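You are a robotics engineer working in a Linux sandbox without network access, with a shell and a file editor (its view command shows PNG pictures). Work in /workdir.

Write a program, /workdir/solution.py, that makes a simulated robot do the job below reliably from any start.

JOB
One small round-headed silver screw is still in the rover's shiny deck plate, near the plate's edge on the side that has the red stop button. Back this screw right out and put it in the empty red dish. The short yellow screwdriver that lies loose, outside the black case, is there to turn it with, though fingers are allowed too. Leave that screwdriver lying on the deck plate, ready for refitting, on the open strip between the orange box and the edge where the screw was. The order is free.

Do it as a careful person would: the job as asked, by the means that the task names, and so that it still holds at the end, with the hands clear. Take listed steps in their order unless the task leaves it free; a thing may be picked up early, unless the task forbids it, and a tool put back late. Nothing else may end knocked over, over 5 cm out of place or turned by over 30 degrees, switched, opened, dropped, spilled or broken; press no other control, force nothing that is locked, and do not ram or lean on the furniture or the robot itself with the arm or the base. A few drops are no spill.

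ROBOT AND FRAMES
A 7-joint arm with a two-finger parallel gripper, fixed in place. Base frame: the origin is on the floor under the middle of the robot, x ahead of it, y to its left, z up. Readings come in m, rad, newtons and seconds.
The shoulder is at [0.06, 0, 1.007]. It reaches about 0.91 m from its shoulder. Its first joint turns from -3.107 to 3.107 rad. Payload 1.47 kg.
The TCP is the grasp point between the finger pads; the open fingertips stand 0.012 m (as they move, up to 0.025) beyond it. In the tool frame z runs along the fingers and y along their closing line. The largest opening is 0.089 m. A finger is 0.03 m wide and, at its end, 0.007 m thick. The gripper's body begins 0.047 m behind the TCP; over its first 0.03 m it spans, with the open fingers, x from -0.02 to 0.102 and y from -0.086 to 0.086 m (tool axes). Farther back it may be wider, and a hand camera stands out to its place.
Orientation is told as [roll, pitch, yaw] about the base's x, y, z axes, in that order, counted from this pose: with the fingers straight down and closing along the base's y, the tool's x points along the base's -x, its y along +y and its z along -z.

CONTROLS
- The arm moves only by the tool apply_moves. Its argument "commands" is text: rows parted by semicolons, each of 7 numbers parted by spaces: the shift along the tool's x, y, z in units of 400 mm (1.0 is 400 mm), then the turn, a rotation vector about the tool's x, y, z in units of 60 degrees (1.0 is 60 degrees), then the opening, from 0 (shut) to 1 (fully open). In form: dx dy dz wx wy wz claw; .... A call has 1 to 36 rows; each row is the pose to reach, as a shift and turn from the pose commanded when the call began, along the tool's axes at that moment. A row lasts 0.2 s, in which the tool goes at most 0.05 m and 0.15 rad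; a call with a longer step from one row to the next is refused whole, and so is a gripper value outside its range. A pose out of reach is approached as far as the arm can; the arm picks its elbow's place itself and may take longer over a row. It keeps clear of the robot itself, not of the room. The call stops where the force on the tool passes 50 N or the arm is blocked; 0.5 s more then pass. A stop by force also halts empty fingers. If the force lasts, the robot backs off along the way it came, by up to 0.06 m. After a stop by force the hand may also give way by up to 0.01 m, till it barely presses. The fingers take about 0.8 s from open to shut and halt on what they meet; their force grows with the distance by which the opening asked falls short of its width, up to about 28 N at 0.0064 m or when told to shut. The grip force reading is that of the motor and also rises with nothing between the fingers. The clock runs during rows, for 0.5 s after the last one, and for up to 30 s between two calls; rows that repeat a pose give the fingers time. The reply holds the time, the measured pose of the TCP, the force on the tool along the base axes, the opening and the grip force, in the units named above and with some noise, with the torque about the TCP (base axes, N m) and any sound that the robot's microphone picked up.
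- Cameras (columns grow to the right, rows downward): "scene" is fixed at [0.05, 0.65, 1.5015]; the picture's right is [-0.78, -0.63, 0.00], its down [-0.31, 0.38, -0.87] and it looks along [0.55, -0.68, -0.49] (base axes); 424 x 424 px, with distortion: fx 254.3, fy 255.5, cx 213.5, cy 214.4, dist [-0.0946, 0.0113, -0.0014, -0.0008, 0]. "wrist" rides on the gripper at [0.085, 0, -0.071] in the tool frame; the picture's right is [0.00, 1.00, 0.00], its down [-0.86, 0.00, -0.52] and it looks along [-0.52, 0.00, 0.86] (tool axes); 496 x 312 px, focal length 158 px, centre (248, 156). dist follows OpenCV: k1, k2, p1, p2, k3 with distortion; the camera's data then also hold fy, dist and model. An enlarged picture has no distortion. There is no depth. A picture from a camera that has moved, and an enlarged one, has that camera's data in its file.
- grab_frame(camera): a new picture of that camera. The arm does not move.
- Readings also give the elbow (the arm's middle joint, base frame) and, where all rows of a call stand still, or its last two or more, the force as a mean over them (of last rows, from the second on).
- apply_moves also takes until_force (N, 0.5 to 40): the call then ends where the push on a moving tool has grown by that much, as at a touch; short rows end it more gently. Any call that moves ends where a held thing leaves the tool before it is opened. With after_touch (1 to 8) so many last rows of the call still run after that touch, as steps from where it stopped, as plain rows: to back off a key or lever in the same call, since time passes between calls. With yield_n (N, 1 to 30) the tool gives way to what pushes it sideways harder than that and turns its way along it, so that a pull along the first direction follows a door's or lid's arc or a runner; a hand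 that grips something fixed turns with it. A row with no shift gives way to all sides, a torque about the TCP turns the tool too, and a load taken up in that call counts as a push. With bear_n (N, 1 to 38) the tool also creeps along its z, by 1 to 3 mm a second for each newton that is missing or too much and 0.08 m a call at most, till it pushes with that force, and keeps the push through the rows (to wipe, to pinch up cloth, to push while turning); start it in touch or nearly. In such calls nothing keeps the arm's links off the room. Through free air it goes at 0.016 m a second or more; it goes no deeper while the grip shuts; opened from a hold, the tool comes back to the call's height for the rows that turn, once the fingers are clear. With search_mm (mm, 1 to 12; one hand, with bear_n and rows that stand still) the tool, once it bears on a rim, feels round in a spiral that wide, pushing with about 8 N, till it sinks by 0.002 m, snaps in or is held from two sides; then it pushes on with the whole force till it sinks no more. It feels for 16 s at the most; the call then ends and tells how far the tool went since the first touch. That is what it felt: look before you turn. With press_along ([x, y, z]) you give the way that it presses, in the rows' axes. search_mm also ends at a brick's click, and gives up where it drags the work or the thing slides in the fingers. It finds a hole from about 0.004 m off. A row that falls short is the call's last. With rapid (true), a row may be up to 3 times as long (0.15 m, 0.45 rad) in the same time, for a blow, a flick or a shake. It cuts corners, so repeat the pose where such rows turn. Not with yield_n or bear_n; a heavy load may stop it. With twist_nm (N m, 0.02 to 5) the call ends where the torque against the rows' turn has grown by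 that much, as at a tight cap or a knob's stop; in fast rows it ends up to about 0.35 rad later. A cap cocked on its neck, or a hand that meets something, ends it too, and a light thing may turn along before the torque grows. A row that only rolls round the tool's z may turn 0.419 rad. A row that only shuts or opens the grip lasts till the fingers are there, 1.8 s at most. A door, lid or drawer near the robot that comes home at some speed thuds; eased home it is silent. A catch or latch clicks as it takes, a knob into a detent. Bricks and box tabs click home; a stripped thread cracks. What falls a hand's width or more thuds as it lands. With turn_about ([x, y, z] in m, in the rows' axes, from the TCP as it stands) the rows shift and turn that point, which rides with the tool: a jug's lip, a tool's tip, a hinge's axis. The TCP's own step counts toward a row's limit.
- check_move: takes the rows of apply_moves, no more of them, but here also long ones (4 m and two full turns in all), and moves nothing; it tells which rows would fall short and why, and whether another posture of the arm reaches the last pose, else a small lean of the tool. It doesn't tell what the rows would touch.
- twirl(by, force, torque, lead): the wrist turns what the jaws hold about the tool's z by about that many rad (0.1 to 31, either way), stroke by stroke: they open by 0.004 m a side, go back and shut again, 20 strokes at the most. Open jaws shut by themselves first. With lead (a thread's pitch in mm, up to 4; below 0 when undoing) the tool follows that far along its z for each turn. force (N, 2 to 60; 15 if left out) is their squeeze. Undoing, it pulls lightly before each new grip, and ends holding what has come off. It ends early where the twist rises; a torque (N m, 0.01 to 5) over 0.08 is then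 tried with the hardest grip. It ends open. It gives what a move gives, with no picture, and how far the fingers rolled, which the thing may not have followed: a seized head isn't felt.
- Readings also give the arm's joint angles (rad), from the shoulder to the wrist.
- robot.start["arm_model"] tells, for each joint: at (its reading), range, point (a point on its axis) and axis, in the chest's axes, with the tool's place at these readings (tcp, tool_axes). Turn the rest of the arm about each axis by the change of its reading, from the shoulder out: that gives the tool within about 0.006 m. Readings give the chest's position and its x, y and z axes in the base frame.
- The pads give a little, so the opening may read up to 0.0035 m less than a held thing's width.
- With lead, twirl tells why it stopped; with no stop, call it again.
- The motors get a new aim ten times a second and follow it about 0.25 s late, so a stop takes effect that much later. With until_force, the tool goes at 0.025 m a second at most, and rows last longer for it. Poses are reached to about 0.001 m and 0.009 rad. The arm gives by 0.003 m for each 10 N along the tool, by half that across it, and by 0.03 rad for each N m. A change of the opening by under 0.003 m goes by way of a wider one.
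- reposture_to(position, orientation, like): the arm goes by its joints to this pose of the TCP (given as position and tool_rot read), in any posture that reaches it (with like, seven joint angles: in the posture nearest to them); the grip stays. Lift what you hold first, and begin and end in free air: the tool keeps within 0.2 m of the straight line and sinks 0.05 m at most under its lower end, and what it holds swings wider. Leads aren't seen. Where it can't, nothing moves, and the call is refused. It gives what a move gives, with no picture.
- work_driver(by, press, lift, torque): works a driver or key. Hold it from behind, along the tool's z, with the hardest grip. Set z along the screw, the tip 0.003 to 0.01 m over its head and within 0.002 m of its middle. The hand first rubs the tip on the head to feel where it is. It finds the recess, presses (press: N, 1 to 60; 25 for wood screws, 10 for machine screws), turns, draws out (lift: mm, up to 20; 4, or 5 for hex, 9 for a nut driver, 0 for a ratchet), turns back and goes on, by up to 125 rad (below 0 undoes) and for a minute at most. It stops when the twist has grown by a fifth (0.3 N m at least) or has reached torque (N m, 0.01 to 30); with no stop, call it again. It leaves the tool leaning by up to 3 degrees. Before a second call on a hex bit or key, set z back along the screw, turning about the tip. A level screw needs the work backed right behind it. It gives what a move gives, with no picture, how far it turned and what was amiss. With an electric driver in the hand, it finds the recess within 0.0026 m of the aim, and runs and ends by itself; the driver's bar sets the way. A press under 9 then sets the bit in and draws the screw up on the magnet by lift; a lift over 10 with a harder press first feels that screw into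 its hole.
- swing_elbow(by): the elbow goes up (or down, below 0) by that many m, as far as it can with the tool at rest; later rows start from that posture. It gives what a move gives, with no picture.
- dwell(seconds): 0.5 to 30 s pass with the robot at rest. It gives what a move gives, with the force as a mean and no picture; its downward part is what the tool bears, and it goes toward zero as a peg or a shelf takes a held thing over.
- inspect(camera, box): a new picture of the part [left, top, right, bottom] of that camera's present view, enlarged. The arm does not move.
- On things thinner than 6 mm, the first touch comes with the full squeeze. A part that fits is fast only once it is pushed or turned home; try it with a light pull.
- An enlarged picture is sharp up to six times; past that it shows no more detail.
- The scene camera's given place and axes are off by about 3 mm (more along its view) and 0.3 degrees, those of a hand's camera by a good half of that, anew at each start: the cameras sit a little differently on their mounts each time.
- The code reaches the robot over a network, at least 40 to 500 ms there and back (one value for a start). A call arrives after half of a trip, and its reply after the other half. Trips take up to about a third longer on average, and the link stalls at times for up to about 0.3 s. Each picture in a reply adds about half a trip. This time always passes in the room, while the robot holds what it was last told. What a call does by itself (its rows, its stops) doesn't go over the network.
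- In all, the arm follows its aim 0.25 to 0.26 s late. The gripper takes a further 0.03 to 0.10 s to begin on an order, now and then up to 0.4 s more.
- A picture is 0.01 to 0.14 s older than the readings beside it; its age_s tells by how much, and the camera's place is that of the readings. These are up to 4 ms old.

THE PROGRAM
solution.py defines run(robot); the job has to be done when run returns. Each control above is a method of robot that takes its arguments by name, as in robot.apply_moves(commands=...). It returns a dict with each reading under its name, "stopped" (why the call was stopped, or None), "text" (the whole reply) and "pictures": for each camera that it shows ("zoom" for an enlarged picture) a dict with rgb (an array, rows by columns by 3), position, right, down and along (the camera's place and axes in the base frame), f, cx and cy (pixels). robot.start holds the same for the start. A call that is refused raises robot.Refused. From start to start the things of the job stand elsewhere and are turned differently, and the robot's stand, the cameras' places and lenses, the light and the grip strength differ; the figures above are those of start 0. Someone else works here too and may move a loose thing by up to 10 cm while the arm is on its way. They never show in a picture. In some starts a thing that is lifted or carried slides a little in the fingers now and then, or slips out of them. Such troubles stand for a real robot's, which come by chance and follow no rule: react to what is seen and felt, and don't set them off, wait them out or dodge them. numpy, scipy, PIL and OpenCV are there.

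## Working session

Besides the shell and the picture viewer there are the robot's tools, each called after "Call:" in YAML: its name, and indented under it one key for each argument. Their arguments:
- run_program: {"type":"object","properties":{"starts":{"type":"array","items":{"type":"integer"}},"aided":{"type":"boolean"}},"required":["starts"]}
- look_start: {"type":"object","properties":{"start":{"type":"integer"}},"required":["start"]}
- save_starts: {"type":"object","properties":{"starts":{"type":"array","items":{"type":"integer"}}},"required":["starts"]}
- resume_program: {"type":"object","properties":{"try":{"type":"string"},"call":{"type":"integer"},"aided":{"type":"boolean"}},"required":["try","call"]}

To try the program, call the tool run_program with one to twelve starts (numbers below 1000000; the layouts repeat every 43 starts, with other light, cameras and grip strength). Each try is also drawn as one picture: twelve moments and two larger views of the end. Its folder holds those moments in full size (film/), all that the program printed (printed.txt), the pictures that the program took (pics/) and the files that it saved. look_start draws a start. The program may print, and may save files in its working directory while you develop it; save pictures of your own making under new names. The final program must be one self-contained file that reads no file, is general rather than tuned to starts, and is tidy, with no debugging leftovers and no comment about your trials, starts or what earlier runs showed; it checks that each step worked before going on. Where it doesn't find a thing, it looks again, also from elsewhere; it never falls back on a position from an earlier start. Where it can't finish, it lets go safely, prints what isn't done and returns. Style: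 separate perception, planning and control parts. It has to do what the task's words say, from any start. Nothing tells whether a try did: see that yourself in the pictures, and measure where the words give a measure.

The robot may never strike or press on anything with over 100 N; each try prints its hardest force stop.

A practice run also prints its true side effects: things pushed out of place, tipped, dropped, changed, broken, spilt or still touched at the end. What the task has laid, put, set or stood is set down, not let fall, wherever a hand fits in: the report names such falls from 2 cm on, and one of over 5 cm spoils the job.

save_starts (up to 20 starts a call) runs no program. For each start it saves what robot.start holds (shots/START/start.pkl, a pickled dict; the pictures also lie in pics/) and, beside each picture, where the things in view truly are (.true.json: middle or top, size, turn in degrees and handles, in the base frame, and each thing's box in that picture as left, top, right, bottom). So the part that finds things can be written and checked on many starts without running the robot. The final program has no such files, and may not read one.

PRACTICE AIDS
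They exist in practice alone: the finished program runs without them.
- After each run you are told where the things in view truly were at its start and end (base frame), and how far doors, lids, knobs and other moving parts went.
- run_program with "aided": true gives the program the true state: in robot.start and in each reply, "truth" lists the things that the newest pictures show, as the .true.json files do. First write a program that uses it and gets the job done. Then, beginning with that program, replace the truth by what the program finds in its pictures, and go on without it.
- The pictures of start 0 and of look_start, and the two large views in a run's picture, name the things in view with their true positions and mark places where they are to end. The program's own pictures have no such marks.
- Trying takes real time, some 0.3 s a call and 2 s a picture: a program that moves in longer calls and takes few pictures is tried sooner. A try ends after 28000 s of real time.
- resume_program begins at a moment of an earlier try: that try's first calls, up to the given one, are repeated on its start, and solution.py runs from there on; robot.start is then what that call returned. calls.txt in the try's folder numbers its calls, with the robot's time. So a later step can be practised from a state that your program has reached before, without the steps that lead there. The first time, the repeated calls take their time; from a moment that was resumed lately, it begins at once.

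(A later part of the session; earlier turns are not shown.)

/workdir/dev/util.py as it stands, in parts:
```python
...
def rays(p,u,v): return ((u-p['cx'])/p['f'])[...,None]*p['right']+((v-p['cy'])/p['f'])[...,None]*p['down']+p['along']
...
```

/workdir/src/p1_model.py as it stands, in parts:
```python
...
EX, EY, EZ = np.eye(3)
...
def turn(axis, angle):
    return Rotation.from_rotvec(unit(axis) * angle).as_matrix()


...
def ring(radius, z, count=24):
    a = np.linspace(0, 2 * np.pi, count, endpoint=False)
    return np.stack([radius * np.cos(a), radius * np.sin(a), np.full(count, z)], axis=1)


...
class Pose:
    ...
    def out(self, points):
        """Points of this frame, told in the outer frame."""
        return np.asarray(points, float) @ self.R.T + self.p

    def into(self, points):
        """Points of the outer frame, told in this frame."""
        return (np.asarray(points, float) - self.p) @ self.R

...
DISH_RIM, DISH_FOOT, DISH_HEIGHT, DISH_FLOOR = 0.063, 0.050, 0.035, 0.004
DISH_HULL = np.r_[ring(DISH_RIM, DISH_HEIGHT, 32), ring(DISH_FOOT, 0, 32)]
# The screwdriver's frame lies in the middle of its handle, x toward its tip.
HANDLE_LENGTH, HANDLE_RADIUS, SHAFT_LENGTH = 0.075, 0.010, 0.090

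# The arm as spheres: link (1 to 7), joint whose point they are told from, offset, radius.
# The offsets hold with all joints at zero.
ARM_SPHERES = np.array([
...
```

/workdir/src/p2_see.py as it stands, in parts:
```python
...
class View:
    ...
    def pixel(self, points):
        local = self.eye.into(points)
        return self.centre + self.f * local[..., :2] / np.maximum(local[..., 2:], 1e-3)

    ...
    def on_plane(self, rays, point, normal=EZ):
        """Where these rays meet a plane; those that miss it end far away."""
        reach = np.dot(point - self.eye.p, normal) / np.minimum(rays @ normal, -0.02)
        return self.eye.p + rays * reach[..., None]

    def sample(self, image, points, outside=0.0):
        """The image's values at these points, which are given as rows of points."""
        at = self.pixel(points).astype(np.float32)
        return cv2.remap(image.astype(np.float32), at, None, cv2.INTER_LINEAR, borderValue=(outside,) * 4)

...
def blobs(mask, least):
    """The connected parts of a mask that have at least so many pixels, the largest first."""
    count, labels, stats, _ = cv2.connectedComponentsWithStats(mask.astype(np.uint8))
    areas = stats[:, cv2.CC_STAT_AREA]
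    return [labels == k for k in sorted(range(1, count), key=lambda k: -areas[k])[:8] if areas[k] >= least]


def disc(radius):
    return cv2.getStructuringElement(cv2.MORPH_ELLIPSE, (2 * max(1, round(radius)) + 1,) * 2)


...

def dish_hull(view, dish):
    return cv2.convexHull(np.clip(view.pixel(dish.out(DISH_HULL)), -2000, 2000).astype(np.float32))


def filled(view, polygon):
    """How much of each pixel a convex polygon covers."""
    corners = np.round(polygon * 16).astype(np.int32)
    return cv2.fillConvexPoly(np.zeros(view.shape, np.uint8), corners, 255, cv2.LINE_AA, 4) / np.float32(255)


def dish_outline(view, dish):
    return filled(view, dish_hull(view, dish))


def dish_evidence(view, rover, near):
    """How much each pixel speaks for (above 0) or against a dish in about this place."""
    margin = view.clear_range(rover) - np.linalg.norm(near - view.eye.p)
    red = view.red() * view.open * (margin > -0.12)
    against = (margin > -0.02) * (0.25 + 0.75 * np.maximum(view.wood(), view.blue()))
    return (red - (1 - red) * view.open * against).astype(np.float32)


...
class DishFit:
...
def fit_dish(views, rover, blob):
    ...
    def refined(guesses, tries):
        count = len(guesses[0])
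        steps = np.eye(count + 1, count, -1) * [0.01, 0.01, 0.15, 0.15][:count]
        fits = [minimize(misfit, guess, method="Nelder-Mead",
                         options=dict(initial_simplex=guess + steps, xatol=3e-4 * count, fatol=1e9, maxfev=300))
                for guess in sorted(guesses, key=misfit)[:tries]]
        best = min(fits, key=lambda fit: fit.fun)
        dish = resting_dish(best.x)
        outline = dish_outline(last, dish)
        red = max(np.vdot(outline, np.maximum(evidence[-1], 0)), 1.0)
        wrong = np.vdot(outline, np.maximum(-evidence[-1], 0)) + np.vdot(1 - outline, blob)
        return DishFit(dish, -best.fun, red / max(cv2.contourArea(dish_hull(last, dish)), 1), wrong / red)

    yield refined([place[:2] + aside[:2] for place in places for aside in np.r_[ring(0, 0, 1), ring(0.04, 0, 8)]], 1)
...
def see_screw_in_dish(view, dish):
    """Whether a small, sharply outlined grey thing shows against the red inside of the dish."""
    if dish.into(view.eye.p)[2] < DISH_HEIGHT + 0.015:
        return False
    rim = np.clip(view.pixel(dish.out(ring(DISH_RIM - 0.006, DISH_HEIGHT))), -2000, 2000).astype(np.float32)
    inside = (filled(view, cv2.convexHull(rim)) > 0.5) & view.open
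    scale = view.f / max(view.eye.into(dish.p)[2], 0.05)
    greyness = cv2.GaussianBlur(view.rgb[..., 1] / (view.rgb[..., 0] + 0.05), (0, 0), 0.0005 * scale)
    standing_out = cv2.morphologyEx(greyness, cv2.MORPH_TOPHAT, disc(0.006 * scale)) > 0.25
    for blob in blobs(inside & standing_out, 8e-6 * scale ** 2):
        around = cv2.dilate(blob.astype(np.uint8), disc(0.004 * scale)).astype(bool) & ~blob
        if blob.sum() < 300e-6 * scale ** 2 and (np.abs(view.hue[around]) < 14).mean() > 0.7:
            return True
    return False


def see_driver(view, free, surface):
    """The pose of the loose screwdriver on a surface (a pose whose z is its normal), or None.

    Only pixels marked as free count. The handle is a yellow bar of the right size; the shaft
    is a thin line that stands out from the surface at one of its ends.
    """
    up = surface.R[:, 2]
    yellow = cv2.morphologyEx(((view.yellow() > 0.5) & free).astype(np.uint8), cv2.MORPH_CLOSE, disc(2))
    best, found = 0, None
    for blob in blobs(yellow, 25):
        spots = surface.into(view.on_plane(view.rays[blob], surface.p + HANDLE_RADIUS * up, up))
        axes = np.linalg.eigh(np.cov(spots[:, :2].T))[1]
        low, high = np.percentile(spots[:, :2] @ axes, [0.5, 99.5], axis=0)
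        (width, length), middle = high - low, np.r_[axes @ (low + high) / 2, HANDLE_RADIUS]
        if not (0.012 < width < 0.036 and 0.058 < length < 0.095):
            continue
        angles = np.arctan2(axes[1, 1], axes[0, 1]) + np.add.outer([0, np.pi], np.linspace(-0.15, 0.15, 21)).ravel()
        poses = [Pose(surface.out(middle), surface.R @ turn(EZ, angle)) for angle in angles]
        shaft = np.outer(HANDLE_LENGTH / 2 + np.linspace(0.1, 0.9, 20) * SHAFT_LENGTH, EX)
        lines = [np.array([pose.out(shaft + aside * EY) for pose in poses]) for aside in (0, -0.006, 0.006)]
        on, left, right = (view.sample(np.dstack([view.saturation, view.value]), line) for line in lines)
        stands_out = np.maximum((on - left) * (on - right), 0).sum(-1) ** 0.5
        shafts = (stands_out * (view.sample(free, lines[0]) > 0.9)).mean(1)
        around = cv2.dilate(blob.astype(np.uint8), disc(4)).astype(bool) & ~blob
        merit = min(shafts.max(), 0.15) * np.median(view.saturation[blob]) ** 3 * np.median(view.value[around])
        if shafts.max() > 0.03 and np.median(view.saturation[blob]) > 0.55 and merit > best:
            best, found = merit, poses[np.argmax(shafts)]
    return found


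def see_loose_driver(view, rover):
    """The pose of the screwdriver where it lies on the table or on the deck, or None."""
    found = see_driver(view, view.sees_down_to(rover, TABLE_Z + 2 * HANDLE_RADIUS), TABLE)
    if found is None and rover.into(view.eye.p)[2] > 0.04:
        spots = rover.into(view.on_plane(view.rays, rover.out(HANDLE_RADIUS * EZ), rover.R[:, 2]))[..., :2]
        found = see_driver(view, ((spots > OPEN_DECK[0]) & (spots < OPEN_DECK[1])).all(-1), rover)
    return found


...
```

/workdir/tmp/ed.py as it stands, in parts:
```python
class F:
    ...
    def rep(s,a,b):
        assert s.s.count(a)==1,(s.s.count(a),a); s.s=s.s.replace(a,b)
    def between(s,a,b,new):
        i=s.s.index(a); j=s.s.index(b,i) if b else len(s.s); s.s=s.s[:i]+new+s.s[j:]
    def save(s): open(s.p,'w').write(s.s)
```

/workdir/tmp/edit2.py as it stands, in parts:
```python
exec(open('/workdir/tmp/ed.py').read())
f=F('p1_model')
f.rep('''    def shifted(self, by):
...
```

```bash
cd /workdir && cut -c1-210 runs/021_start12/log.txt | grep -v "^DBG \[" | awk 'NR<=45' ; echo ...; grep -n "rover deck" runs/021_start12/log.txt | cut -c1-200
```

```text
      TRUE red parts  [ 0.153 -0.258 -0.27 ] yaw 93 tilt 24 | short cros [-0.044 -0.357 -0.307] yaw -16 tilt 0 | rover deck [0. 0. 0.] yaw 0 tilt None
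>> find_rover
  #1 apply t=3.9 [-0.2056 -0.5146  0.1855] q [ 1.15 -0.19  0.    1.38  0.    1.95 -1.98] F [0.1, -0.2, 0.8] w 0.0199   
>> look_from [0.06, -0.14, 0.25]
  #2 repos t=6.0 [ 0.1456 -0.069   0.1899] q [ 0.45  0.07 -0.6   1.37  0.31  1.18 -2.16] F [-0.8, -0.1, 0.3] w 0.0199 dq 0.00  
  #3 dwell t=7.1 [ 0.1453 -0.0688  0.19  ] q [ 0.45  0.07 -0.6   1.37  0.31  1.18 -2.16] F [0.4, -0.6, 0.5] w 0.0199   
  #4 inspect
>> find_screw
>> look_from [-0.01, -0.13, 0.21]
  #5 repos t=8.9 [ 0.0208 -0.0748  0.1054] q [ 0.4   0.17 -0.51  1.47  0.81  1.29 -2.05] F [-0.1, -0.7, 0.3] w 0.0199 dq 0.01  
  #6 dwell t=10.0 [ 0.0209 -0.0749  0.1057] q [ 0.4   0.17 -0.51  1.48  0.81  1.29 -2.05] F [0.5, 0.3, 0.2] w 0.0199   
  #7 inspect
      TRUE deck screw [-0.072 -0.05   0.001] yaw 0 tilt 2
>> look_from [-0.13, -0.13, 0.21]
  #8 repos t=12.4 [-0.0492 -0.078   0.1379] q [ 0.71  0.35 -0.61  1.05  0.25  1.45 -1.7 ] F [-0.6, -0.5, -0.6] w 0.0199 dq 0.01  
  #9 dwell t=13.4 [-0.0494 -0.078   0.1378] q [ 0.71  0.35 -0.61  1.05  0.25  1.45 -1.7 ] F [0.5, -0.5, -0.1] w 0.0199   
  #10 inspect
DBG watch None False 0 (array([-0.0426, -0.3602, -0.3054]), array([ 0.9503, -0.3013]))
DBG watch (array([ 0.1774, -0.2531, -0.3043]), np.float64(1.0)) False 1 (array([-0.0504, -0.3586, -0.306 ]), array([ 0.9492, -0.3046]))
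<< find_rover rover [0.7296 0.1435 1.0758] -88.18288841755049 screw top [0.6766 0.2137 1.0918]
>> move_screw
>> look_from [-0.05, -0.33, -0.03] [-0.05, -0.14, -0.32]
  #11 repos t=17.7 [-0.0438 -0.2059 -0.0469] q [ 0.87 -0.19 -0.45  2.17 -0.16  0.81 -2.45] F [0.4, 0.5, -0.6] w 0.0199 dq 0.02  
      TRUE computer m [-0.1    0.067 -0.319] yaw -16 tilt 0
  #12 repos t=18.7 [-0.0413 -0.2276 -0.0758] q [ 0.88 -0.22 -0.44  2.28 -0.19  0.74 -2.52] F [1.2, -1.5, 1.1] w 0.0199 dq 0.02  
  #13 dwell t=19.8 [-0.0413 -0.2271 -0.0755] q [ 0.88 -0.22 -0.44  2.28 -0.19  0.74 -2.52] F [-0.3, -0.2, 0.1] w 0.0199   
  #14 grab_fr
DBG watch (array([ 0.1774, -0.2531, -0.3043]), np.float64(1.0)) False 1 (array([-0.0504, -0.3586, -0.306 ]), array([ 0.9492, -0.3046]))
>> look_from [-0.03, -0.25, -0.14] [-0.15, -0.02, -0.32]
  #15 repos t=24.2 [-0.0641 -0.1822 -0.1629] q [ 0.89  0.09 -0.61  2.5  -0.62 -0.23 -2.76] F [-0.5, 0.3, 0.5] w 0.0199 dq 0.07  
  #16 repos t=25.1 [-0.0774 -0.1779 -0.1538] q [ 0.83  0.12 -0.57  2.48 -0.7  -0.32 -2.75] F [0.2, -0.6, 0.5] w 0.0199 dq 0.03  
  #17 dwell t=26.2 [-0.0778 -0.1781 -0.1539] q [ 0.83  0.12 -0.57  2.48 -0.7  -0.32 -2.74] F [0.6, 0.3, 0.0] w 0.0199   
  #18 grab_fr
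DBG watch (array([ 0.1774, -0.2531, -0.3043]), np.float64(1.0)) False 1 (array([-0.0504, -0.3586, -0.306 ]), array([ 0.9492, -0.3046]))
>> look_from [-0.08, -0.25, -0.15] [0.1, -0.1, -0.3]
  #19 repos t=30.9 [-0.0121 -0.1846 -0.1639] q [ 1.08  0.12 -0.59  2.23 -0.85  0.7  -1.46] F [0.9, 0.1, 0.3] w 0.0199 dq 0.02  
  #20 repos t=31.8 [ 0.0001 -0.1814 -0.1529] q [ 1.09  0.14 -0.59  2.18 -0.87  0.82 -1.31] F [-0.7, -0.3, -0.7] w 0.0199 dq 0.03  
  #21 dwell t=32.9 [ 0.0001 -0.1816 -0.1532] q [ 1.09  0.14 -0.59  2.18 -0.87  0.82 -1.31] F [0.4, -0.6, 0.3] w 0.0199   
  #22 grab_fr
DBG watch (array([ 0.1383, -0.2622, -0.2842]), np.float64(0.8933675185120686)) False 2 (array([-0.0504, -0.3586, -0.306 ]), array([ 0.9492, -0.3046]))
>> look_from [-0.42, -0.1, 0.05] [-0.33, 0.05, -0.33]
  #23 repos t=38.0 [-0.1044 -0.1891 -0.0435] q [ 1.15  0.   -0.49  1.99 -0.66  0.96 -1.15] F [-0.3, 0.9, -1.1] w 0.0199 dq 0.02  
  #24 repos t=40.0 [-0.21   -0.1451  0.0051] q [ 1.12  0.23 -0.45  1.61 -0.4   0.96 -0.87] F [-0.5, 0.6, 0.5] w 0.0199 dq 0.06  
  #25 repos t=41.3 [-0.3418 -0.1024 -0.0335] q [ 0.96  0.63 -0.3   1.11 -0.08  0.93 -0.46] F [0.1, 0.7, 0.2] w 0.0199 dq 0.01  
  #26 dwell t=42.4 [-0.3414 -0.1025 -0.0332] q [ 0.96  0.63 -0.3   1.11 -0.08  0.93 -0.46] F [-0.1, -0.6, 0.1] w 0.0199   
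...
1:      TRUE red parts  [ 0.153 -0.258 -0.27 ] yaw 93 tilt 24 | short cros [-0.044 -0.357 -0.307] yaw -16 tilt 0 | rover deck [0. 0. 0.] yaw 0 tilt None
84:      TRUE rover deck [ 0.001 -0.     0.   ] yaw 0 tilt None
94:      TRUE deck screw [-0.072 -0.05   0.001] yaw 72 tilt 2 | red parts  [ 0.153 -0.258 -0.27 ] yaw 94 tilt 25 | rover deck [0.001 0.001 0.   ] yaw 0 tilt None
104:      TRUE deck screw [-0.071 -0.05   0.001] yaw 147 tilt 2 | red parts  [ 0.152 -0.258 -0.27 ] yaw 94 tilt 25 | rover deck [0.002 0.001 0.   ] yaw 0 tilt None
116:      TRUE deck screw [-0.07  -0.05   0.001] yaw -59 tilt 2 | rover deck [0.003 0.001 0.   ] yaw 0 tilt None
118:      TRUE deck screw [-0.069 -0.05   0.001] yaw 13 tilt 1 | red parts  [ 0.152 -0.258 -0.269] yaw 94 tilt 27 | rover deck [0.004 0.001 0.   ] yaw 0 tilt None
123:      TRUE deck screw [-0.068 -0.05   0.001] yaw 13 tilt 2 | red parts  [ 0.152 -0.257 -0.268] yaw 94 tilt 27 | rover deck [0.004 0.001 0.   ] yaw 1 tilt None
125:      TRUE deck screw [-0.068 -0.05   0.001] yaw 85 tilt 1 | red parts  [ 0.152 -0.257 -0.268] yaw 94 tilt 28 | rover deck [ 0.005  0.001 -0.001] yaw 1 tilt None
130:      TRUE deck screw [-0.067 -0.05   0.001] yaw 156 tilt 1 | rover deck [ 0.005  0.002 -0.001] yaw 1 tilt None
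133:      TRUE deck screw [-0.046 -0.051 -0.   ] yaw 156 tilt 2 | red parts  [ 0.155 -0.257 -0.263] yaw 93 tilt 37 | rover deck [ 0.026 -0.    -0.002] yaw 1 tilt None
135:      TRUE deck screw [-0.042 -0.053  0.   ] yaw 156 tilt 2 | red parts  [ 0.153 -0.257 -0.261] yaw 94 tilt 40 | rover deck [ 0.03  -0.001 -0.002] yaw 1 tilt None
```

```bash
cd /workdir && cut -c1-200 runs/021_start12/log.txt | awk 'NR>=76' | grep -v "^DBG \[" | cut -c1-190 | awk '{ if ($0 ~ /^  #/) {sub(/ q \[[^]]*\]/,""); print} else print }' | head -190
```

```text
  #48 apply t=85.3 [-0.072  -0.0557  0.0713] F [-0.1, -0.3, -0.8] w 0.0199   
  #49 inspect
  #50 apply t=88.4 [-0.0709 -0.0553  0.0714] F [0.0, -0.1, -0.3] w 0.0199   
  #51 inspect
  #52 apply t=90.2 [-0.0709 -0.0553  0.0712] F [-0.4, -0.1, 0.1] w 0.0   
  #53 apply t=91.2 [-0.0711 -0.0526  0.0422] F [0.7, -0.5, -0.5] w 0.0   
  #54 apply t=92.4 [-0.0725 -0.0531  0.043 ] F [0.0, -0.2, 0.4] w 0.0   
  #55 apply t=95.4 [-0.0726 -0.0519  0.0367] F [-0.9, -0.9, 1.4] w 0.0  stopped in row 12: the force on the tool changed by as much as was ask 
      TRUE rover deck [ 0.001 -0.     0.   ] yaw 0 tilt None
  #56 apply t=96.5 [-0.0725 -0.0518  0.0408] F [0.6, -0.1, -0.1] w 0.0   
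      TRUE red parts  [ 0.153 -0.258 -0.27 ] yaw 93 tilt 25
  #57 apply t=98.0 [-0.0726 -0.0518  0.0403] F [-0.4, -0.5, 0.8] w 0.0202   
<< line_up_on_screw rover [0.7296 0.1425 1.0767] -88.18288841755049 screw top [0.6766 0.2127 1.0927]
  #58 apply t=98.8 [-0.0727 -0.0518  0.0404] F [-0.6, 0.4, 0.0] w 0.0202   
  #59 apply t=100.0 [-0.0723 -0.0515  0.0414] F [0.0, -0.1, 0.3] w 0.0202   
  #60 apply t=101.6 [-0.0729 -0.0521  0.0321] F [-0.3, 1.1, -0.3] w 0.0202   
  #61 apply t=102.8 [-0.0729 -0.0521  0.0319] F [-0.9, 0.4, 0.1] w 0.0202   
  #62 apply t=105.3 [-0.072  -0.0519  0.0323] F [-0.4, -0.8, -3.1] w 0.0092   
      TRUE deck screw [-0.072 -0.05   0.001] yaw 72 tilt 2 | red parts  [ 0.153 -0.258 -0.27 ] yaw 94 tilt 25 | rover deck [0.001 0.001 0.   ] yaw 0 tilt None
  #63 apply t=107.3 [-0.0723 -0.0521  0.0316] F [-0.5, -0.3, 1.0] w 0.0201   
  #64 apply t=109.8 [-0.0718 -0.0519  0.0322] F [-0.2, -1.5, -0.9] w 0.0092   
      TRUE deck screw [-0.071 -0.05   0.001] yaw 145 tilt 2
  #65 apply t=111.2 [-0.0715 -0.0519  0.0321] F [0.0, -2.9, -4.1] w 0.0092   
      TRUE deck screw [-0.071 -0.05   0.001] yaw 146 tilt 2
  #66 apply t=113.0 [-0.0724 -0.0517  0.032 ] F [0.0, 0.6, -0.5] w 0.0199   
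      TRUE deck screw [-0.071 -0.05   0.001] yaw 147 tilt 2 | red parts  [ 0.152 -0.258 -0.27 ] yaw 94 tilt 25 | rover deck [0.002 0.001 0.   ] yaw 0 tilt None
  #67 apply t=115.6 [-0.0711 -0.0519  0.0323] F [-0.1, -3.8, -0.3] w 0.0089   
      TRUE deck screw [-0.071 -0.05   0.001] yaw -134 tilt 2 | red parts  [ 0.152 -0.258 -0.27 ] yaw 94 tilt 26
  #68 apply t=117.4 [-0.0724 -0.0516  0.0327] F [0.2, 0.0, -0.1] w 0.0199   
      TRUE deck screw [-0.071 -0.05   0.001] yaw -133 tilt 2 | red parts  [ 0.152 -0.258 -0.269] yaw 94 tilt 26
  #69 apply t=119.9 [-0.0709 -0.0524  0.033 ] F [-0.4, -3.5, 0.3] w 0.0089   
      TRUE deck screw [-0.07  -0.05   0.001] yaw -60 tilt 2
  #70 apply t=121.3 [-0.0708 -0.0522  0.033 ] F [-1.0, -3.0, -3.0] w 0.0089   
  #71 apply t=123.3 [-0.0724 -0.0521  0.0327] F [0.1, -0.3, -0.2] w 0.0195   
      TRUE deck screw [-0.07  -0.05   0.001] yaw -59 tilt 2 | rover deck [0.003 0.001 0.   ] yaw 0 tilt None
  #72 apply t=125.9 [-0.0692 -0.0532  0.0325] F [-5.9, -6.1, -0.5] w 0.0086   
      TRUE deck screw [-0.069 -0.05   0.001] yaw 13 tilt 1 | red parts  [ 0.152 -0.258 -0.269] yaw 94 tilt 27 | rover deck [0.004 0.001 0.   ] yaw 0 tilt None
  #73 apply t=127.2 [-0.0691 -0.0531  0.0325] F [-5.4, -5.2, -2.7] w 0.0086   
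  #74 apply t=129.2 [-0.0716 -0.0519  0.0327] F [-0.2, 0.5, 0.2] w 0.0198   
      TRUE deck screw [-0.068 -0.05   0.001] yaw 13 tilt 2 | red parts  [ 0.152 -0.257 -0.268] yaw 94 tilt 27 | rover deck [0.004 0.001 0.   ] yaw 1 tilt None
  #75 apply t=131.8 [-0.0685 -0.0537  0.0327] F [-4.9, -5.6, -0.3] w 0.0087   
      TRUE deck screw [-0.068 -0.05   0.001] yaw 85 tilt 1 | red parts  [ 0.152 -0.257 -0.268] yaw 94 tilt 28 | rover deck [ 0.005  0.001 -0.001] yaw 1 tilt None
  #76 apply t=133.8 [-0.0723 -0.0522  0.0344] F [-0.2, -0.7, -0.1] w 0.0195   
      TRUE deck screw [-0.068 -0.05   0.001] yaw 85 tilt 2
  #77 apply t=136.2 [-0.0681 -0.0546  0.0338] F [-11.8, -9.3, -1.0] w 0.0088   
      TRUE deck screw [-0.067 -0.05   0.001] yaw 156 tilt 1 | rover deck [ 0.005  0.002 -0.001] yaw 1 tilt None
  #78 apply t=138.1 [-0.0726 -0.0518  0.0338] F [-0.2, -0.5, 0.2] w 0.0194   
      TRUE deck screw [-0.046 -0.051 -0.   ] yaw 156 tilt 2 | red parts  [ 0.155 -0.257 -0.263] yaw 93 tilt 37 | rover deck [ 0.026 -0.    -0.002] yaw 1 tilt None
  #79 apply t=140.5 [-0.0728 -0.0514  0.0344] F [0.2, 1.0, 0.6] w 0.0004   
      TRUE deck screw [-0.042 -0.053  0.   ] yaw 156 tilt 2 | red parts  [ 0.153 -0.257 -0.261] yaw 94 tilt 40 | rover deck [ 0.03  -0.001 -0.002] yaw 1 tilt None
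trouble: the fingers are not on the screw's head
  #80 apply t=141.9 [-0.0728 -0.0514  0.0344] F [-0.2, 0.4, 0.4] w 0.0198   
  #81 apply t=143.3 [-0.0723 -0.0523  0.05  ] F [-0.1, 0.1, 0.0] w 0.0198   
>> find_screw
>> look_from [-0.01, -0.13, 0.21]
  #82 repos t=145.9 [-0.0039 -0.0512  0.1191] F [-0.6, -0.3, -0.2] w 0.0198 dq 0.01  
  #83 repos t=147.5 [ 0.001  -0.0491  0.1337] F [0.0, 0.6, 0.0] w 0.0198 dq 0.02  
  #84 dwell t=148.6 [ 0.001  -0.0491  0.1337] F [0.1, 0.7, -0.7] w 0.0198   
  #85 inspect
>> look_from [-0.13, -0.13, 0.21]
  #86 repos t=151.1 [-0.0521 -0.0744  0.1493] F [-0.1, -0.2, -0.4] w 0.0198 dq 0.02  
  #87 dwell t=152.2 [-0.053  -0.0743  0.1493] F [-0.7, 0.4, -0.7] w 0.0198   
  #88 inspect
>> look_from [-0.07, -0.17, 0.2]
  #89 repos t=154.7 [-0.0456 -0.0717  0.1513] F [0.3, -0.4, -0.2] w 0.0198 dq 0.02  
  #90 dwell t=155.8 [-0.046  -0.0717  0.1511] F [0.0, 0.1, -0.3] w 0.0198   
  #91 inspect
>> look_from [-0.03, -0.1, 0.25]
  #92 repos t=158.2 [ 0.0131 -0.065   0.1532] F [1.1, -0.7, 0.1] w 0.0198 dq 0.03  
  #93 dwell t=159.2 [ 0.0127 -0.0651  0.1521] F [-0.3, 0.8, -0.2] w 0.0198   
  #94 inspect
>> look_from [-0.12, -0.1, 0.25]
  #95 repos t=161.3 [-0.0407 -0.0867  0.1702] F [-0.8, 0.0, -0.1] w 0.0198 dq 0.02  
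  #96 dwell t=162.3 [-0.0406 -0.0866  0.1703] F [0.6, 0.1, 0.1] w 0.0198   
  #97 inspect
>> unscrew
>> line_up_on_screw
  #98 repos t=165.8 [-0.0689 -0.0752  0.076 ] F [-0.1, 0.3, -0.1] w 0.0198 dq 0.05  
  #99 apply t=168.5 [-0.0684 -0.0751  0.0762] F [-0.9, 0.3, -0.3] w 0.0198   
  #100 inspect
  #101 apply t=171.6 [-0.0686 -0.0753  0.0746] F [-0.3, -0.3, -0.6] w 0.0198   
  #102 inspect
  #103 apply t=173.4 [-0.0686 -0.0753  0.0745] F [0.6, 0.4, -0.3] w 0.0   
  #104 apply t=174.6 [-0.0695 -0.0667  0.0461] F [0.3, -0.1, 1.0] w 0.0   
  #105 apply t=176.0 [-0.0696 -0.0668  0.0468] F [-1.2, 0.0, 0.0] w 0.0   
  #106 apply t=180.4 [-0.0707 -0.0654  0.0344] F [0.1, -0.6, -0.2] w 0.0   
  #107 apply t=181.3 [-0.0704 -0.0653  0.0466] F [-0.8, 1.0, -0.2] w 0.0   
trouble: the fingertips did not meet the screw
  #108 apply t=183.0 [-0.0707 -0.0664  0.0469] F [-0.4, 1.2, 0.2] w 0.0198   
  #109 apply t=183.8 [-0.0707 -0.0664  0.0469] F [0.1, -0.6, -0.3] w 0.0198   
>> find_screw
>> look_from [-0.01, -0.13, 0.21]
  #110 repos t=191.1 [-0.0519 -0.1073  0.0724] F [0.1, -0.5, -0.4] w 0.0198 dq 0.01  
  #111 repos t=192.7 [-0.0002 -0.0653  0.1398] F [-0.7, 0.6, 0.2] w 0.0198 dq 0.01  
  #112 dwell t=193.7 [-0.     -0.0655  0.1395] F [-0.6, 0.8, -0.3] w 0.0198   
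  #113 inspect
>> look_from [-0.13, -0.13, 0.21]
  #114 repos t=196.3 [-0.0538 -0.0905  0.1542] F [-0.1, 0.1, 0.5] w 0.0198 dq 0.02  
  #115 dwell t=197.4 [-0.0537 -0.0904  0.1543] F [-0.2, -0.2, -0.1] w 0.0198   
  #116 inspect
>> look_from [-0.07, -0.17, 0.2]
  #117 repos t=200.0 [-0.05   -0.0915  0.1558] F [0.6, 0.5, 0.3] w 0.0198 dq 0.03  
  #118 dwell t=201.0 [-0.0499 -0.0913  0.1551] F [-0.5, 0.3, 0.2] w 0.0198   
  #119 inspect
>> unscrew
>> line_up_on_screw
  #120 repos t=206.1 [-0.0894 -0.1116  0.0986] F [0.9, -0.6, -1.0] w 0.0198 dq 0.03  
  #121 repos t=207.0 [-0.059  -0.0934  0.0913] F [0.0, -0.6, -0.1] w 0.0198 dq 0.04  
  #122 apply t=209.8 [-0.0593 -0.0936  0.0913] F [-0.6, 0.4, 0.0] w 0.0198   
  #123 inspect
  #124 apply t=212.8 [-0.0591 -0.0933  0.0914] F [-0.6, -0.1, -0.7] w 0.0198   
  #125 inspect
  #126 apply t=214.4 [-0.0589 -0.0924  0.0917] F [0.1, 0.4, 0.0] w 0.0   
  #127 apply t=215.4 [-0.0577 -0.0846  0.0631] F [-0.1, -0.2, -0.1] w 0.0   
  #128 apply t=216.6 [-0.0588 -0.0858  0.0623] F [0.6, -0.8, -0.3] w 0.0   
  #129 apply t=220.9 [-0.0588 -0.0871  0.0494] F [-0.3, -0.5, 0.0] w 0.0   
  #130 apply t=221.9 [-0.0591 -0.0872  0.0618] F [-0.5, -0.3, 0.5] w 0.0   
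trouble: the fingertips did not meet the screw
  #131 apply t=223.5 [-0.0592 -0.0872  0.0619] F [0.7, -0.4, -0.8] w 0.02   
  #132 apply t=225.2 [-0.0583 -0.0888  0.0804] F [0.0, 0.0, -0.2] w 0.02   
Not done: the screw is not in the dish (the fingertips did not meet the screw).
>> let_go
>> move_driver
>> pick_driver
trouble: there is no clear way for the arm
DBG trouble there is no clear way for the arm
>> let_go
  #133 apply t=238.0 [-0.058  -0.0887  0.0806] F [-0.6, 0.1, 0.2] w 0.036   
  #134 grab_fr
>> pick_driver
  #135 repos t=247.2 [-0.12   -0.1649  0.0733] F [1.0, 0.4, 0.7] w 0.036 dq 0.05  
  #136 repos t=248.7 [-0.1058 -0.2529 -0.0201] F [-0.1, -0.2, 0.0] w 0.036 dq 0.03  
  #137 repos t=250.1 [-0.1227 -0.3398 -0.0872] F [0.2, 0.2, 0.0] w 0.036 dq 0.02  
  #138 repos t=251.9 [-0.1202 -0.3777 -0.1569] F [0.9, -0.4, 0.2] w 0.036 dq 0.03  
  #139 grab_fr
  #140 repos t=254.2 [-0.0987 -0.355  -0.2408] F [-0.3, -0.3, -0.1] w 0.036 dq 0.05  
      TRUE short cros [ 0.004 -0.326 -0.306] yaw -12 tilt 23
  #141 grab_fr
trouble: it was moved
DBG trouble it was moved
>> let_go
  #142 apply t=255.8 [-0.0987 -0.3549 -0.2408] F [0.6, -0.6, 0.7] w 0.036   
  #143 grab_fr
>> pick_driver
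  #144 repos t=264.7 [-0.133  -0.3959 -0.2694] F [-0.1, 0.0, 0.1] w 0.036 dq 0.04  
  #145 grab_fr
  #146 repos t=266.4 [-0.258  -0.3973 -0.2751] F [0.6, -0.7, 0.7] w 0.036 dq 0.04  
  #147 repos t=267.6 [-0.2958 -0.3978 -0.2782] F [0.8, 0.2, 0.3] w 0.036 dq 0.03  
  #148 repos t=268.8 [-0.2701 -0.4027 -0.277 ] F [-0.1, -0.2, -0.3] w 0.036 dq 0.03  
  #149 repos t=270.3 [-0.1893 -0.4078 -0.2723] F [-0.7, -1.0, 0.3] w 0.036 dq 0.02  
  #150 grab_fr
  #151 repos t=272.0 [-0.0955 -0.3772 -0.2701] F [0.3, 0.3, 0.1] w 0.036 dq 0.03  
  #152 grab_fr
  #153 repos t=273.5 [-0.0511 -0.3232 -0.2387] F [0.5, 0.0, -0.3] w 0.036 dq 0.03  
  #154 grab_fr
  #155 apply t=275.1 [-0.0514 -0.3229 -0.2388] F [-0.3, 0.9, -0.4] w 0.036   
  #156 apply t=276.3 [-0.0499 -0.3194 -0.254 ] F [0.1, 0.8, 0.2] w 0.036   
  #157 apply t=277.4 [-0.05   -0.3207 -0.2537] F [-0.1, 0.3, -1.0] w 0.036   
  #158 grab_fr
  #159 apply t=278.8 [-0.049  -0.3207 -0.2637] F [1.0, -1.1, -0.2] w 0.036   
  #160 apply t=280.0 [-0.0489 -0.3196 -0.2633] F [0.1, 0.2, -0.5] w 0.036   
  #161 grab_fr
  #162 apply t=282.8 [-0.0468 -0.3187 -0.2883] F [-0.4, 0.2, -0.7] w 0.036   
  #163 apply t=284.5 [-0.0466 -0.3177 -0.2882] F [-0.6, -0.3, -0.3] w 0.019   
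      TRUE short cros [ 0.004 -0.325 -0.306] yaw -12 tilt 22
  #164 grab_fr
DBG slide -0.0008884260091202962 [0.0037 0.     0.0206] 0.019
  #165 apply t=286.5 [-0.0489 -0.3305 -0.2576] F [0.3, -0.4, -0.4] w 0.019   
      TRUE short cros [ 0.002 -0.338 -0.275] yaw -12 tilt 22
>> lay_driver
  #166 repos t=293.6 [-0.1297 -0.3647 -0.1254] F [-0.1, 0.6, -0.8] w 0.019 dq 0.01  
      TRUE short cros [-0.09  -0.376 -0.161] yaw -13 tilt 40
  #167 repos t=294.7 [-0.1841 -0.3614 -0.0502] F [0.1, -0.1, -1.1] w 0.019 dq 0.02  
      TRUE short cros [-0.155 -0.37  -0.094] yaw -12 tilt 48
  #168 repos t=295.8 [-0.2118 -0.2261  0.0976] F [0.2, 0.0, -1.1] w 0.019 dq 0.01  
      TRUE short cros [-0.203 -0.227  0.044] yaw -22 tilt 64
   REFUSED reposture_to it found no way there; nothing moved [ 0.91 -0.04 -0.71  1.35 -1.09  0.26 -1.46]
   REFUSED reposture_to it found no way there; nothing moved [ 1.09 -0.01 -0.84  1.55 -1.58 -0.22 -1.41]
  #169 repos t=297.0 [-0.2036 -0.1486  0.2043] F [-0.5, -0.6, -1.1] w 0.019 dq 0.04  
      TRUE short cros [-0.207 -0.142  0.151] yaw -41 tilt 80
  #170 repos t=298.0 [-0.158  -0.0928  0.3105] F [0.3, 0.0, -2.0] w 0.019 dq 0.10  
      TRUE short cros [-0.172 -0.078  0.26 ] yaw -163 tilt 96
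   REFUSED reposture_to it found no way there; nothing moved [ 0.91 -0.04 -0.71  1.35 -1.09  0.26 -1.46]
  #171 repos t=299.2 [-0.088  -0.0627  0.4007] F [0.8, -0.3, -1.6] w 0.019 dq 0.10  
      TRUE short cros [-0.109 -0.042  0.355] yaw 173 tilt 109
  #172 repos t=300.3 [-0.0083 -0.0564  0.4555] F [0.1, 1.0, -0.5] w 0.019 dq 0.21 like [ 0.91 -0.04 -0.71  1.35 -1.09  0.26 -1.46]  
      TRUE short cros [-0.035 -0.031  0.416] yaw 169 tilt 115
  #173 repos t=303.4 [ 0.0974 -0.063   0.3048] F [0.2, -0.2, -0.7] w 0.019 dq 0.01  
      TRUE short cros [ 0.057 -0.047  0.273] yaw 178 tilt 79
  #174 repos t=304.7 [ 0.0154 -0.0832  0.1217] F [0.6, 0.0, -0.7] w 0.019 dq 0.02  
```

View /workdir/runs/021_start12/film.png

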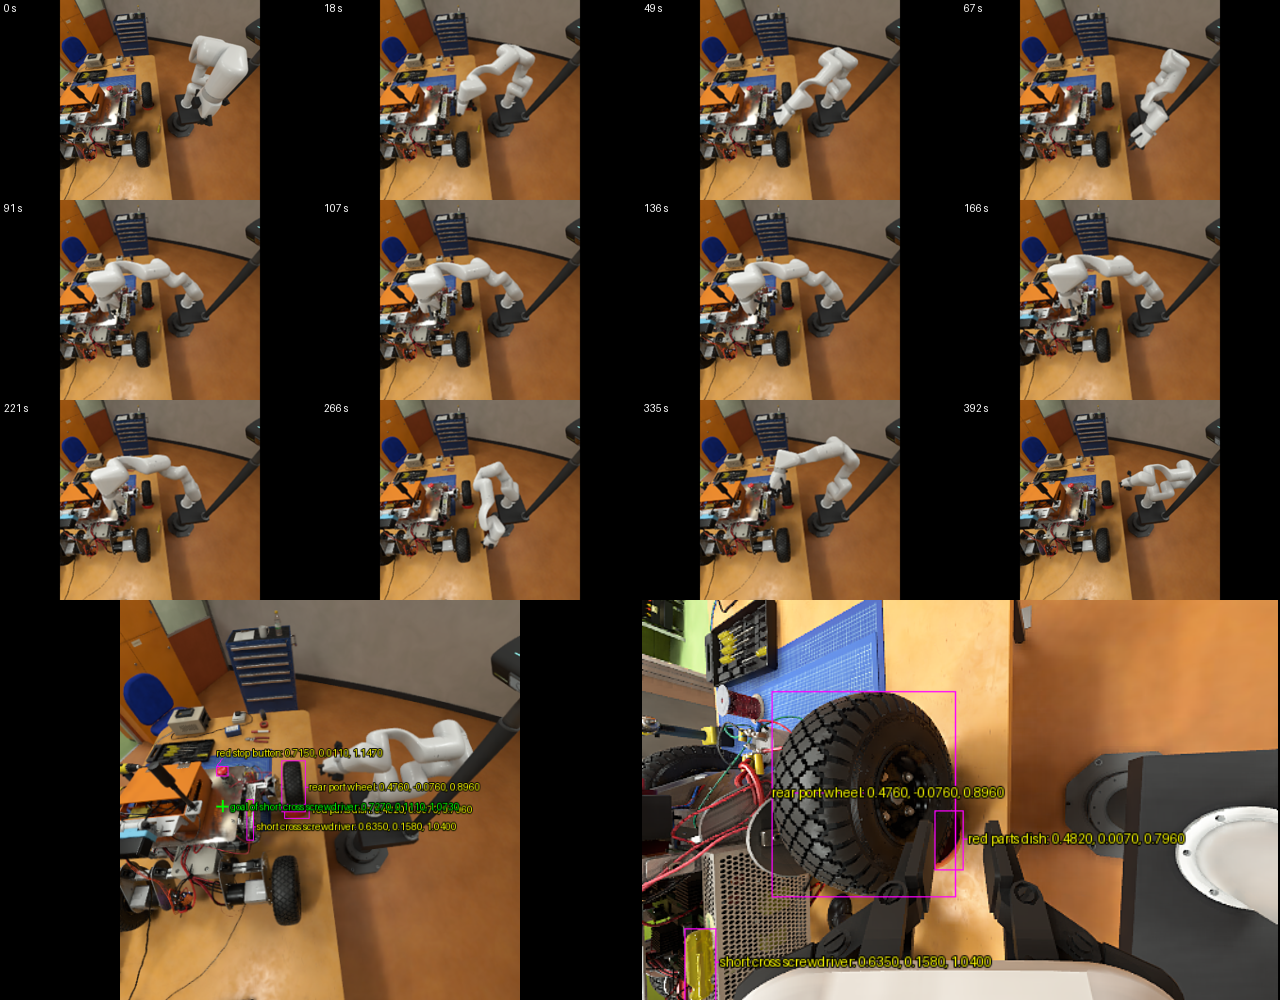

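```bash
cd /workdir && cp -r src src_v2 && cat tmp/ed.py && cat > tmp/e1.py <<'EOF'
import sys; sys.path.insert(0,'tmp')
from ed import F
f=F('p1_model')
f.rep('''HANDLE_LENGTH, HANDLE_RADIUS, SHAFT_LENGTH = 0.075, 0.010, 0.090
''','''HANDLE_LENGTH, HANDLE_RADIUS, SHAFT_LENGTH = 0.075, 0.010, 0.090
HANDLE_HULL = np.r_[ring(0.006, -0.0375, 8), ring(0.010, -0.033, 12), ring(0.010, 0.012, 12),
                    ring(0.008, 0.0375, 8)][:, ::-1]
''')
f.save()
f=F('p2_see')
f.between('def see_driver(view','def see_loose_driver','''def fit_handle(view, blob, free, surface):
    """The pose of the handle that best covers a yellow blob, and the share of pixels that disagree."""
    up = surface.R[:, 2]
    spots = surface.into(view.on_plane(view.rays[blob], surface.p + HANDLE_RADIUS * up, up))[:, :2]
    spreads, axes = np.linalg.eigh(np.cov(spots.T))
    if not 0.008 < np.sqrt(spreads[1]) < 0.06:
        return None, 1.0
    evidence = np.where(blob, 1, -1.0 * (free & view.open)).astype(np.float32)

    def lying(numbers):
        return Pose(surface.out([*numbers[:2], HANDLE_RADIUS]), surface.R @ turn(EZ, numbers[2]))

    def misfit(numbers):
        return 1 - np.vdot(outline(view, lying(numbers), HANDLE_HULL), evidence) / blob.sum()

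    heading = np.arctan2(axes[1, 1], axes[0, 1])
    guess = min((np.r_[spots.mean(0) + along * axes[:, 1], heading + flip]
                 for along in np.linspace(-0.03, 0.03, 7) for flip in (0, np.pi)), key=misfit)
    fit = descend(misfit, guess, [0.004, 0.004, 0.1], 0.001)
    return lying(fit.x), fit.fun


def see_shaft(view, handle, free):
    """The handle's pose, turned to the thin line that stands out most at either end, and how much it does."""
    angles = np.add.outer([0, np.pi], np.linspace(-0.15, 0.15, 21)).ravel()
    poses = [Pose(handle.p, handle.R @ turn(EZ, angle)) for angle in angles]
    shaft = np.outer(HANDLE_LENGTH / 2 + np.linspace(0.1, 0.9, 20) * SHAFT_LENGTH, EX)
    lines = [np.array([pose.out(shaft + aside * EY) for pose in poses]) for aside in (0, -0.006, 0.006)]
    on, left, right = (view.sample(np.dstack([view.saturation, view.value]), line) for line in lines)
    stands_out = np.maximum((on - left) * (on - right), 0).sum(-1) ** 0.5
    in_sight = view.sample(free, lines[0]) > 0.9
    shafts = (np.minimum(stands_out, 0.3) * in_sight).sum(1) / np.maximum(in_sight.sum(1), 8)
    return poses[np.argmax(shafts)], shafts.max(), shafts.reshape(2, -1).max(1).min()


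def see_driver(view, free, surface):
    """The pose of the loose screwdriver on a surface (a pose whose z is its normal), or None.

    Only pixels marked as free count. The handle is a yellow bar of the right size; the shaft
    is a thin line that stands out from the surface at one of its ends.
    """
    yellow = cv2.morphologyEx(((view.yellow() > 0.5) & free).astype(np.uint8), cv2.MORPH_CLOSE, disc(2))
    best, found = 0, None
    for blob in blobs(yellow, 25):
        saturation = np.median(view.saturation[blob])
        handle, error = fit_handle(view, blob, free, surface) if saturation > 0.55 else (None, 1.0)
        if error > 0.6:
            continue
        pose, shaft, other = see_shaft(view, handle, free)
        around = cv2.dilate(blob.astype(np.uint8), disc(4)).astype(bool) & ~blob
        merit = min(shaft, 0.15) * saturation ** 3 * np.median(view.value[around])
        LOG.append((pose, blob.sum(), error, shaft, other, merit))
        if shaft > 0.03 and merit > best:
            best, found = merit, pose
    return found


''')
f.between('def dish_hull(view','def dish_evidence','''def silhouette(view, pose, hull):
    """The polygon that a convex thing covers in the picture."""
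    return cv2.convexHull(np.clip(view.pixel(pose.out(hull)), -2000, 2000).astype(np.float32))


def outline(view, pose, hull=DISH_HULL):
    """How much of each pixel a convex thing covers."""
    corners = np.round(silhouette(view, pose, hull) * 16).astype(np.int32)
    return cv2.fillConvexPoly(np.zeros(view.shape, np.uint8), corners, 255, cv2.LINE_AA, 4) / np.float32(255)


def descend(misfit, guess, steps, tolerance):
    """A search for the least misfit that begins with these steps from the guess."""
    simplex = guess + np.eye(len(guess) + 1, len(guess), -1) * steps[:len(guess)]
    return minimize(misfit, guess, method="Nelder-Mead",
                    options=dict(initial_simplex=simplex, xatol=tolerance, fatol=np.inf, maxfev=300))


''')
f.rep('''        count = len(guesses[0])
        steps = np.eye(count + 1, count, -1) * [0.01, 0.01, 0.15, 0.15][:count]
        fits = [minimize(misfit, guess, method="Nelder-Mead",
                         options=dict(initial_simplex=guess + steps, xatol=3e-4 * count, fatol=1e9, maxfev=300))
                for guess in sorted(guesses, key=misfit)[:tries]]
''','''        fits = [descend(misfit, guess, [0.01, 0.01, 0.15, 0.15], 3e-4 * len(guess))
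                for guess in sorted(guesses, key=misfit)[:tries]]
''')
f.rep('''        outline = dish_outline(last, dish)
        red = max(np.vdot(outline, np.maximum(evidence[-1], 0)), 1.0)
        wrong = np.vdot(outline, np.maximum(-evidence[-1], 0)) + np.vdot(1 - outline, blob)
        return DishFit(dish, -best.fun, red / max(cv2.contourArea(dish_hull(last, dish)), 1), wrong / red)
''','''        covered, area = outline(last, dish), cv2.contourArea(silhouette(last, dish, DISH_HULL))
        red = max(np.vdot(covered, np.maximum(evidence[-1], 0)), 1.0)
        wrong = np.vdot(covered, np.maximum(-evidence[-1], 0)) + np.vdot(1 - covered, blob)
        return DishFit(dish, -best.fun, red / max(area, 1), wrong / red)
''')
f.rep('''    rim = np.clip(view.pixel(dish.out(ring(DISH_RIM - 0.006, DISH_HEIGHT))), -2000, 2000).astype(np.float32)
    inside = (filled(view, cv2.convexHull(rim)) > 0.5) & view.open
''','''    inside = (outline(view, dish, ring(DISH_RIM - 0.006, DISH_HEIGHT)) > 0.5) & view.open
''')
f.save()
EOF
python3 tmp/e1.py && sed -i 's/dish_outline(/outline(/g' src/p2_see.py && grep -n "filled\|dish_hull" src/*.py; ls runs | tr '\n' ' '
```

```text
class F:
    def __init__(s,p): s.p='/workdir/src/'+p+'.py'; s.s=open(s.p).read()
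    def rep(s,a,b):
        assert s.s.count(a)==1,(s.s.count(a),a); s.s=s.s.replace(a,b)
    def between(s,a,b,new):
        i=s.s.index(a); j=s.s.index(b,i) if b else len(s.s); s.s=s.s[:i]+new+s.s[j:]
    def save(s): open(s.p,'w').write(s.s)
002_start1 003_start1 004_start1 005_start1 006_start1 007_start0 008_start11 009_start8 010_start8 011_start8 012_start8 013_start1 014_start1 015_start0 015_start15 015_start16 015_start17 015_start18 015_start3 015_start4 015_start5 015_start6 015_start7 015_start8 015_start9 016_start10 017_start10 018_start10 019_start12 019_start14 020_start0 020_start2 020_start3 020_start8 021_start10 021_start11 021_start12 021_start14 
```

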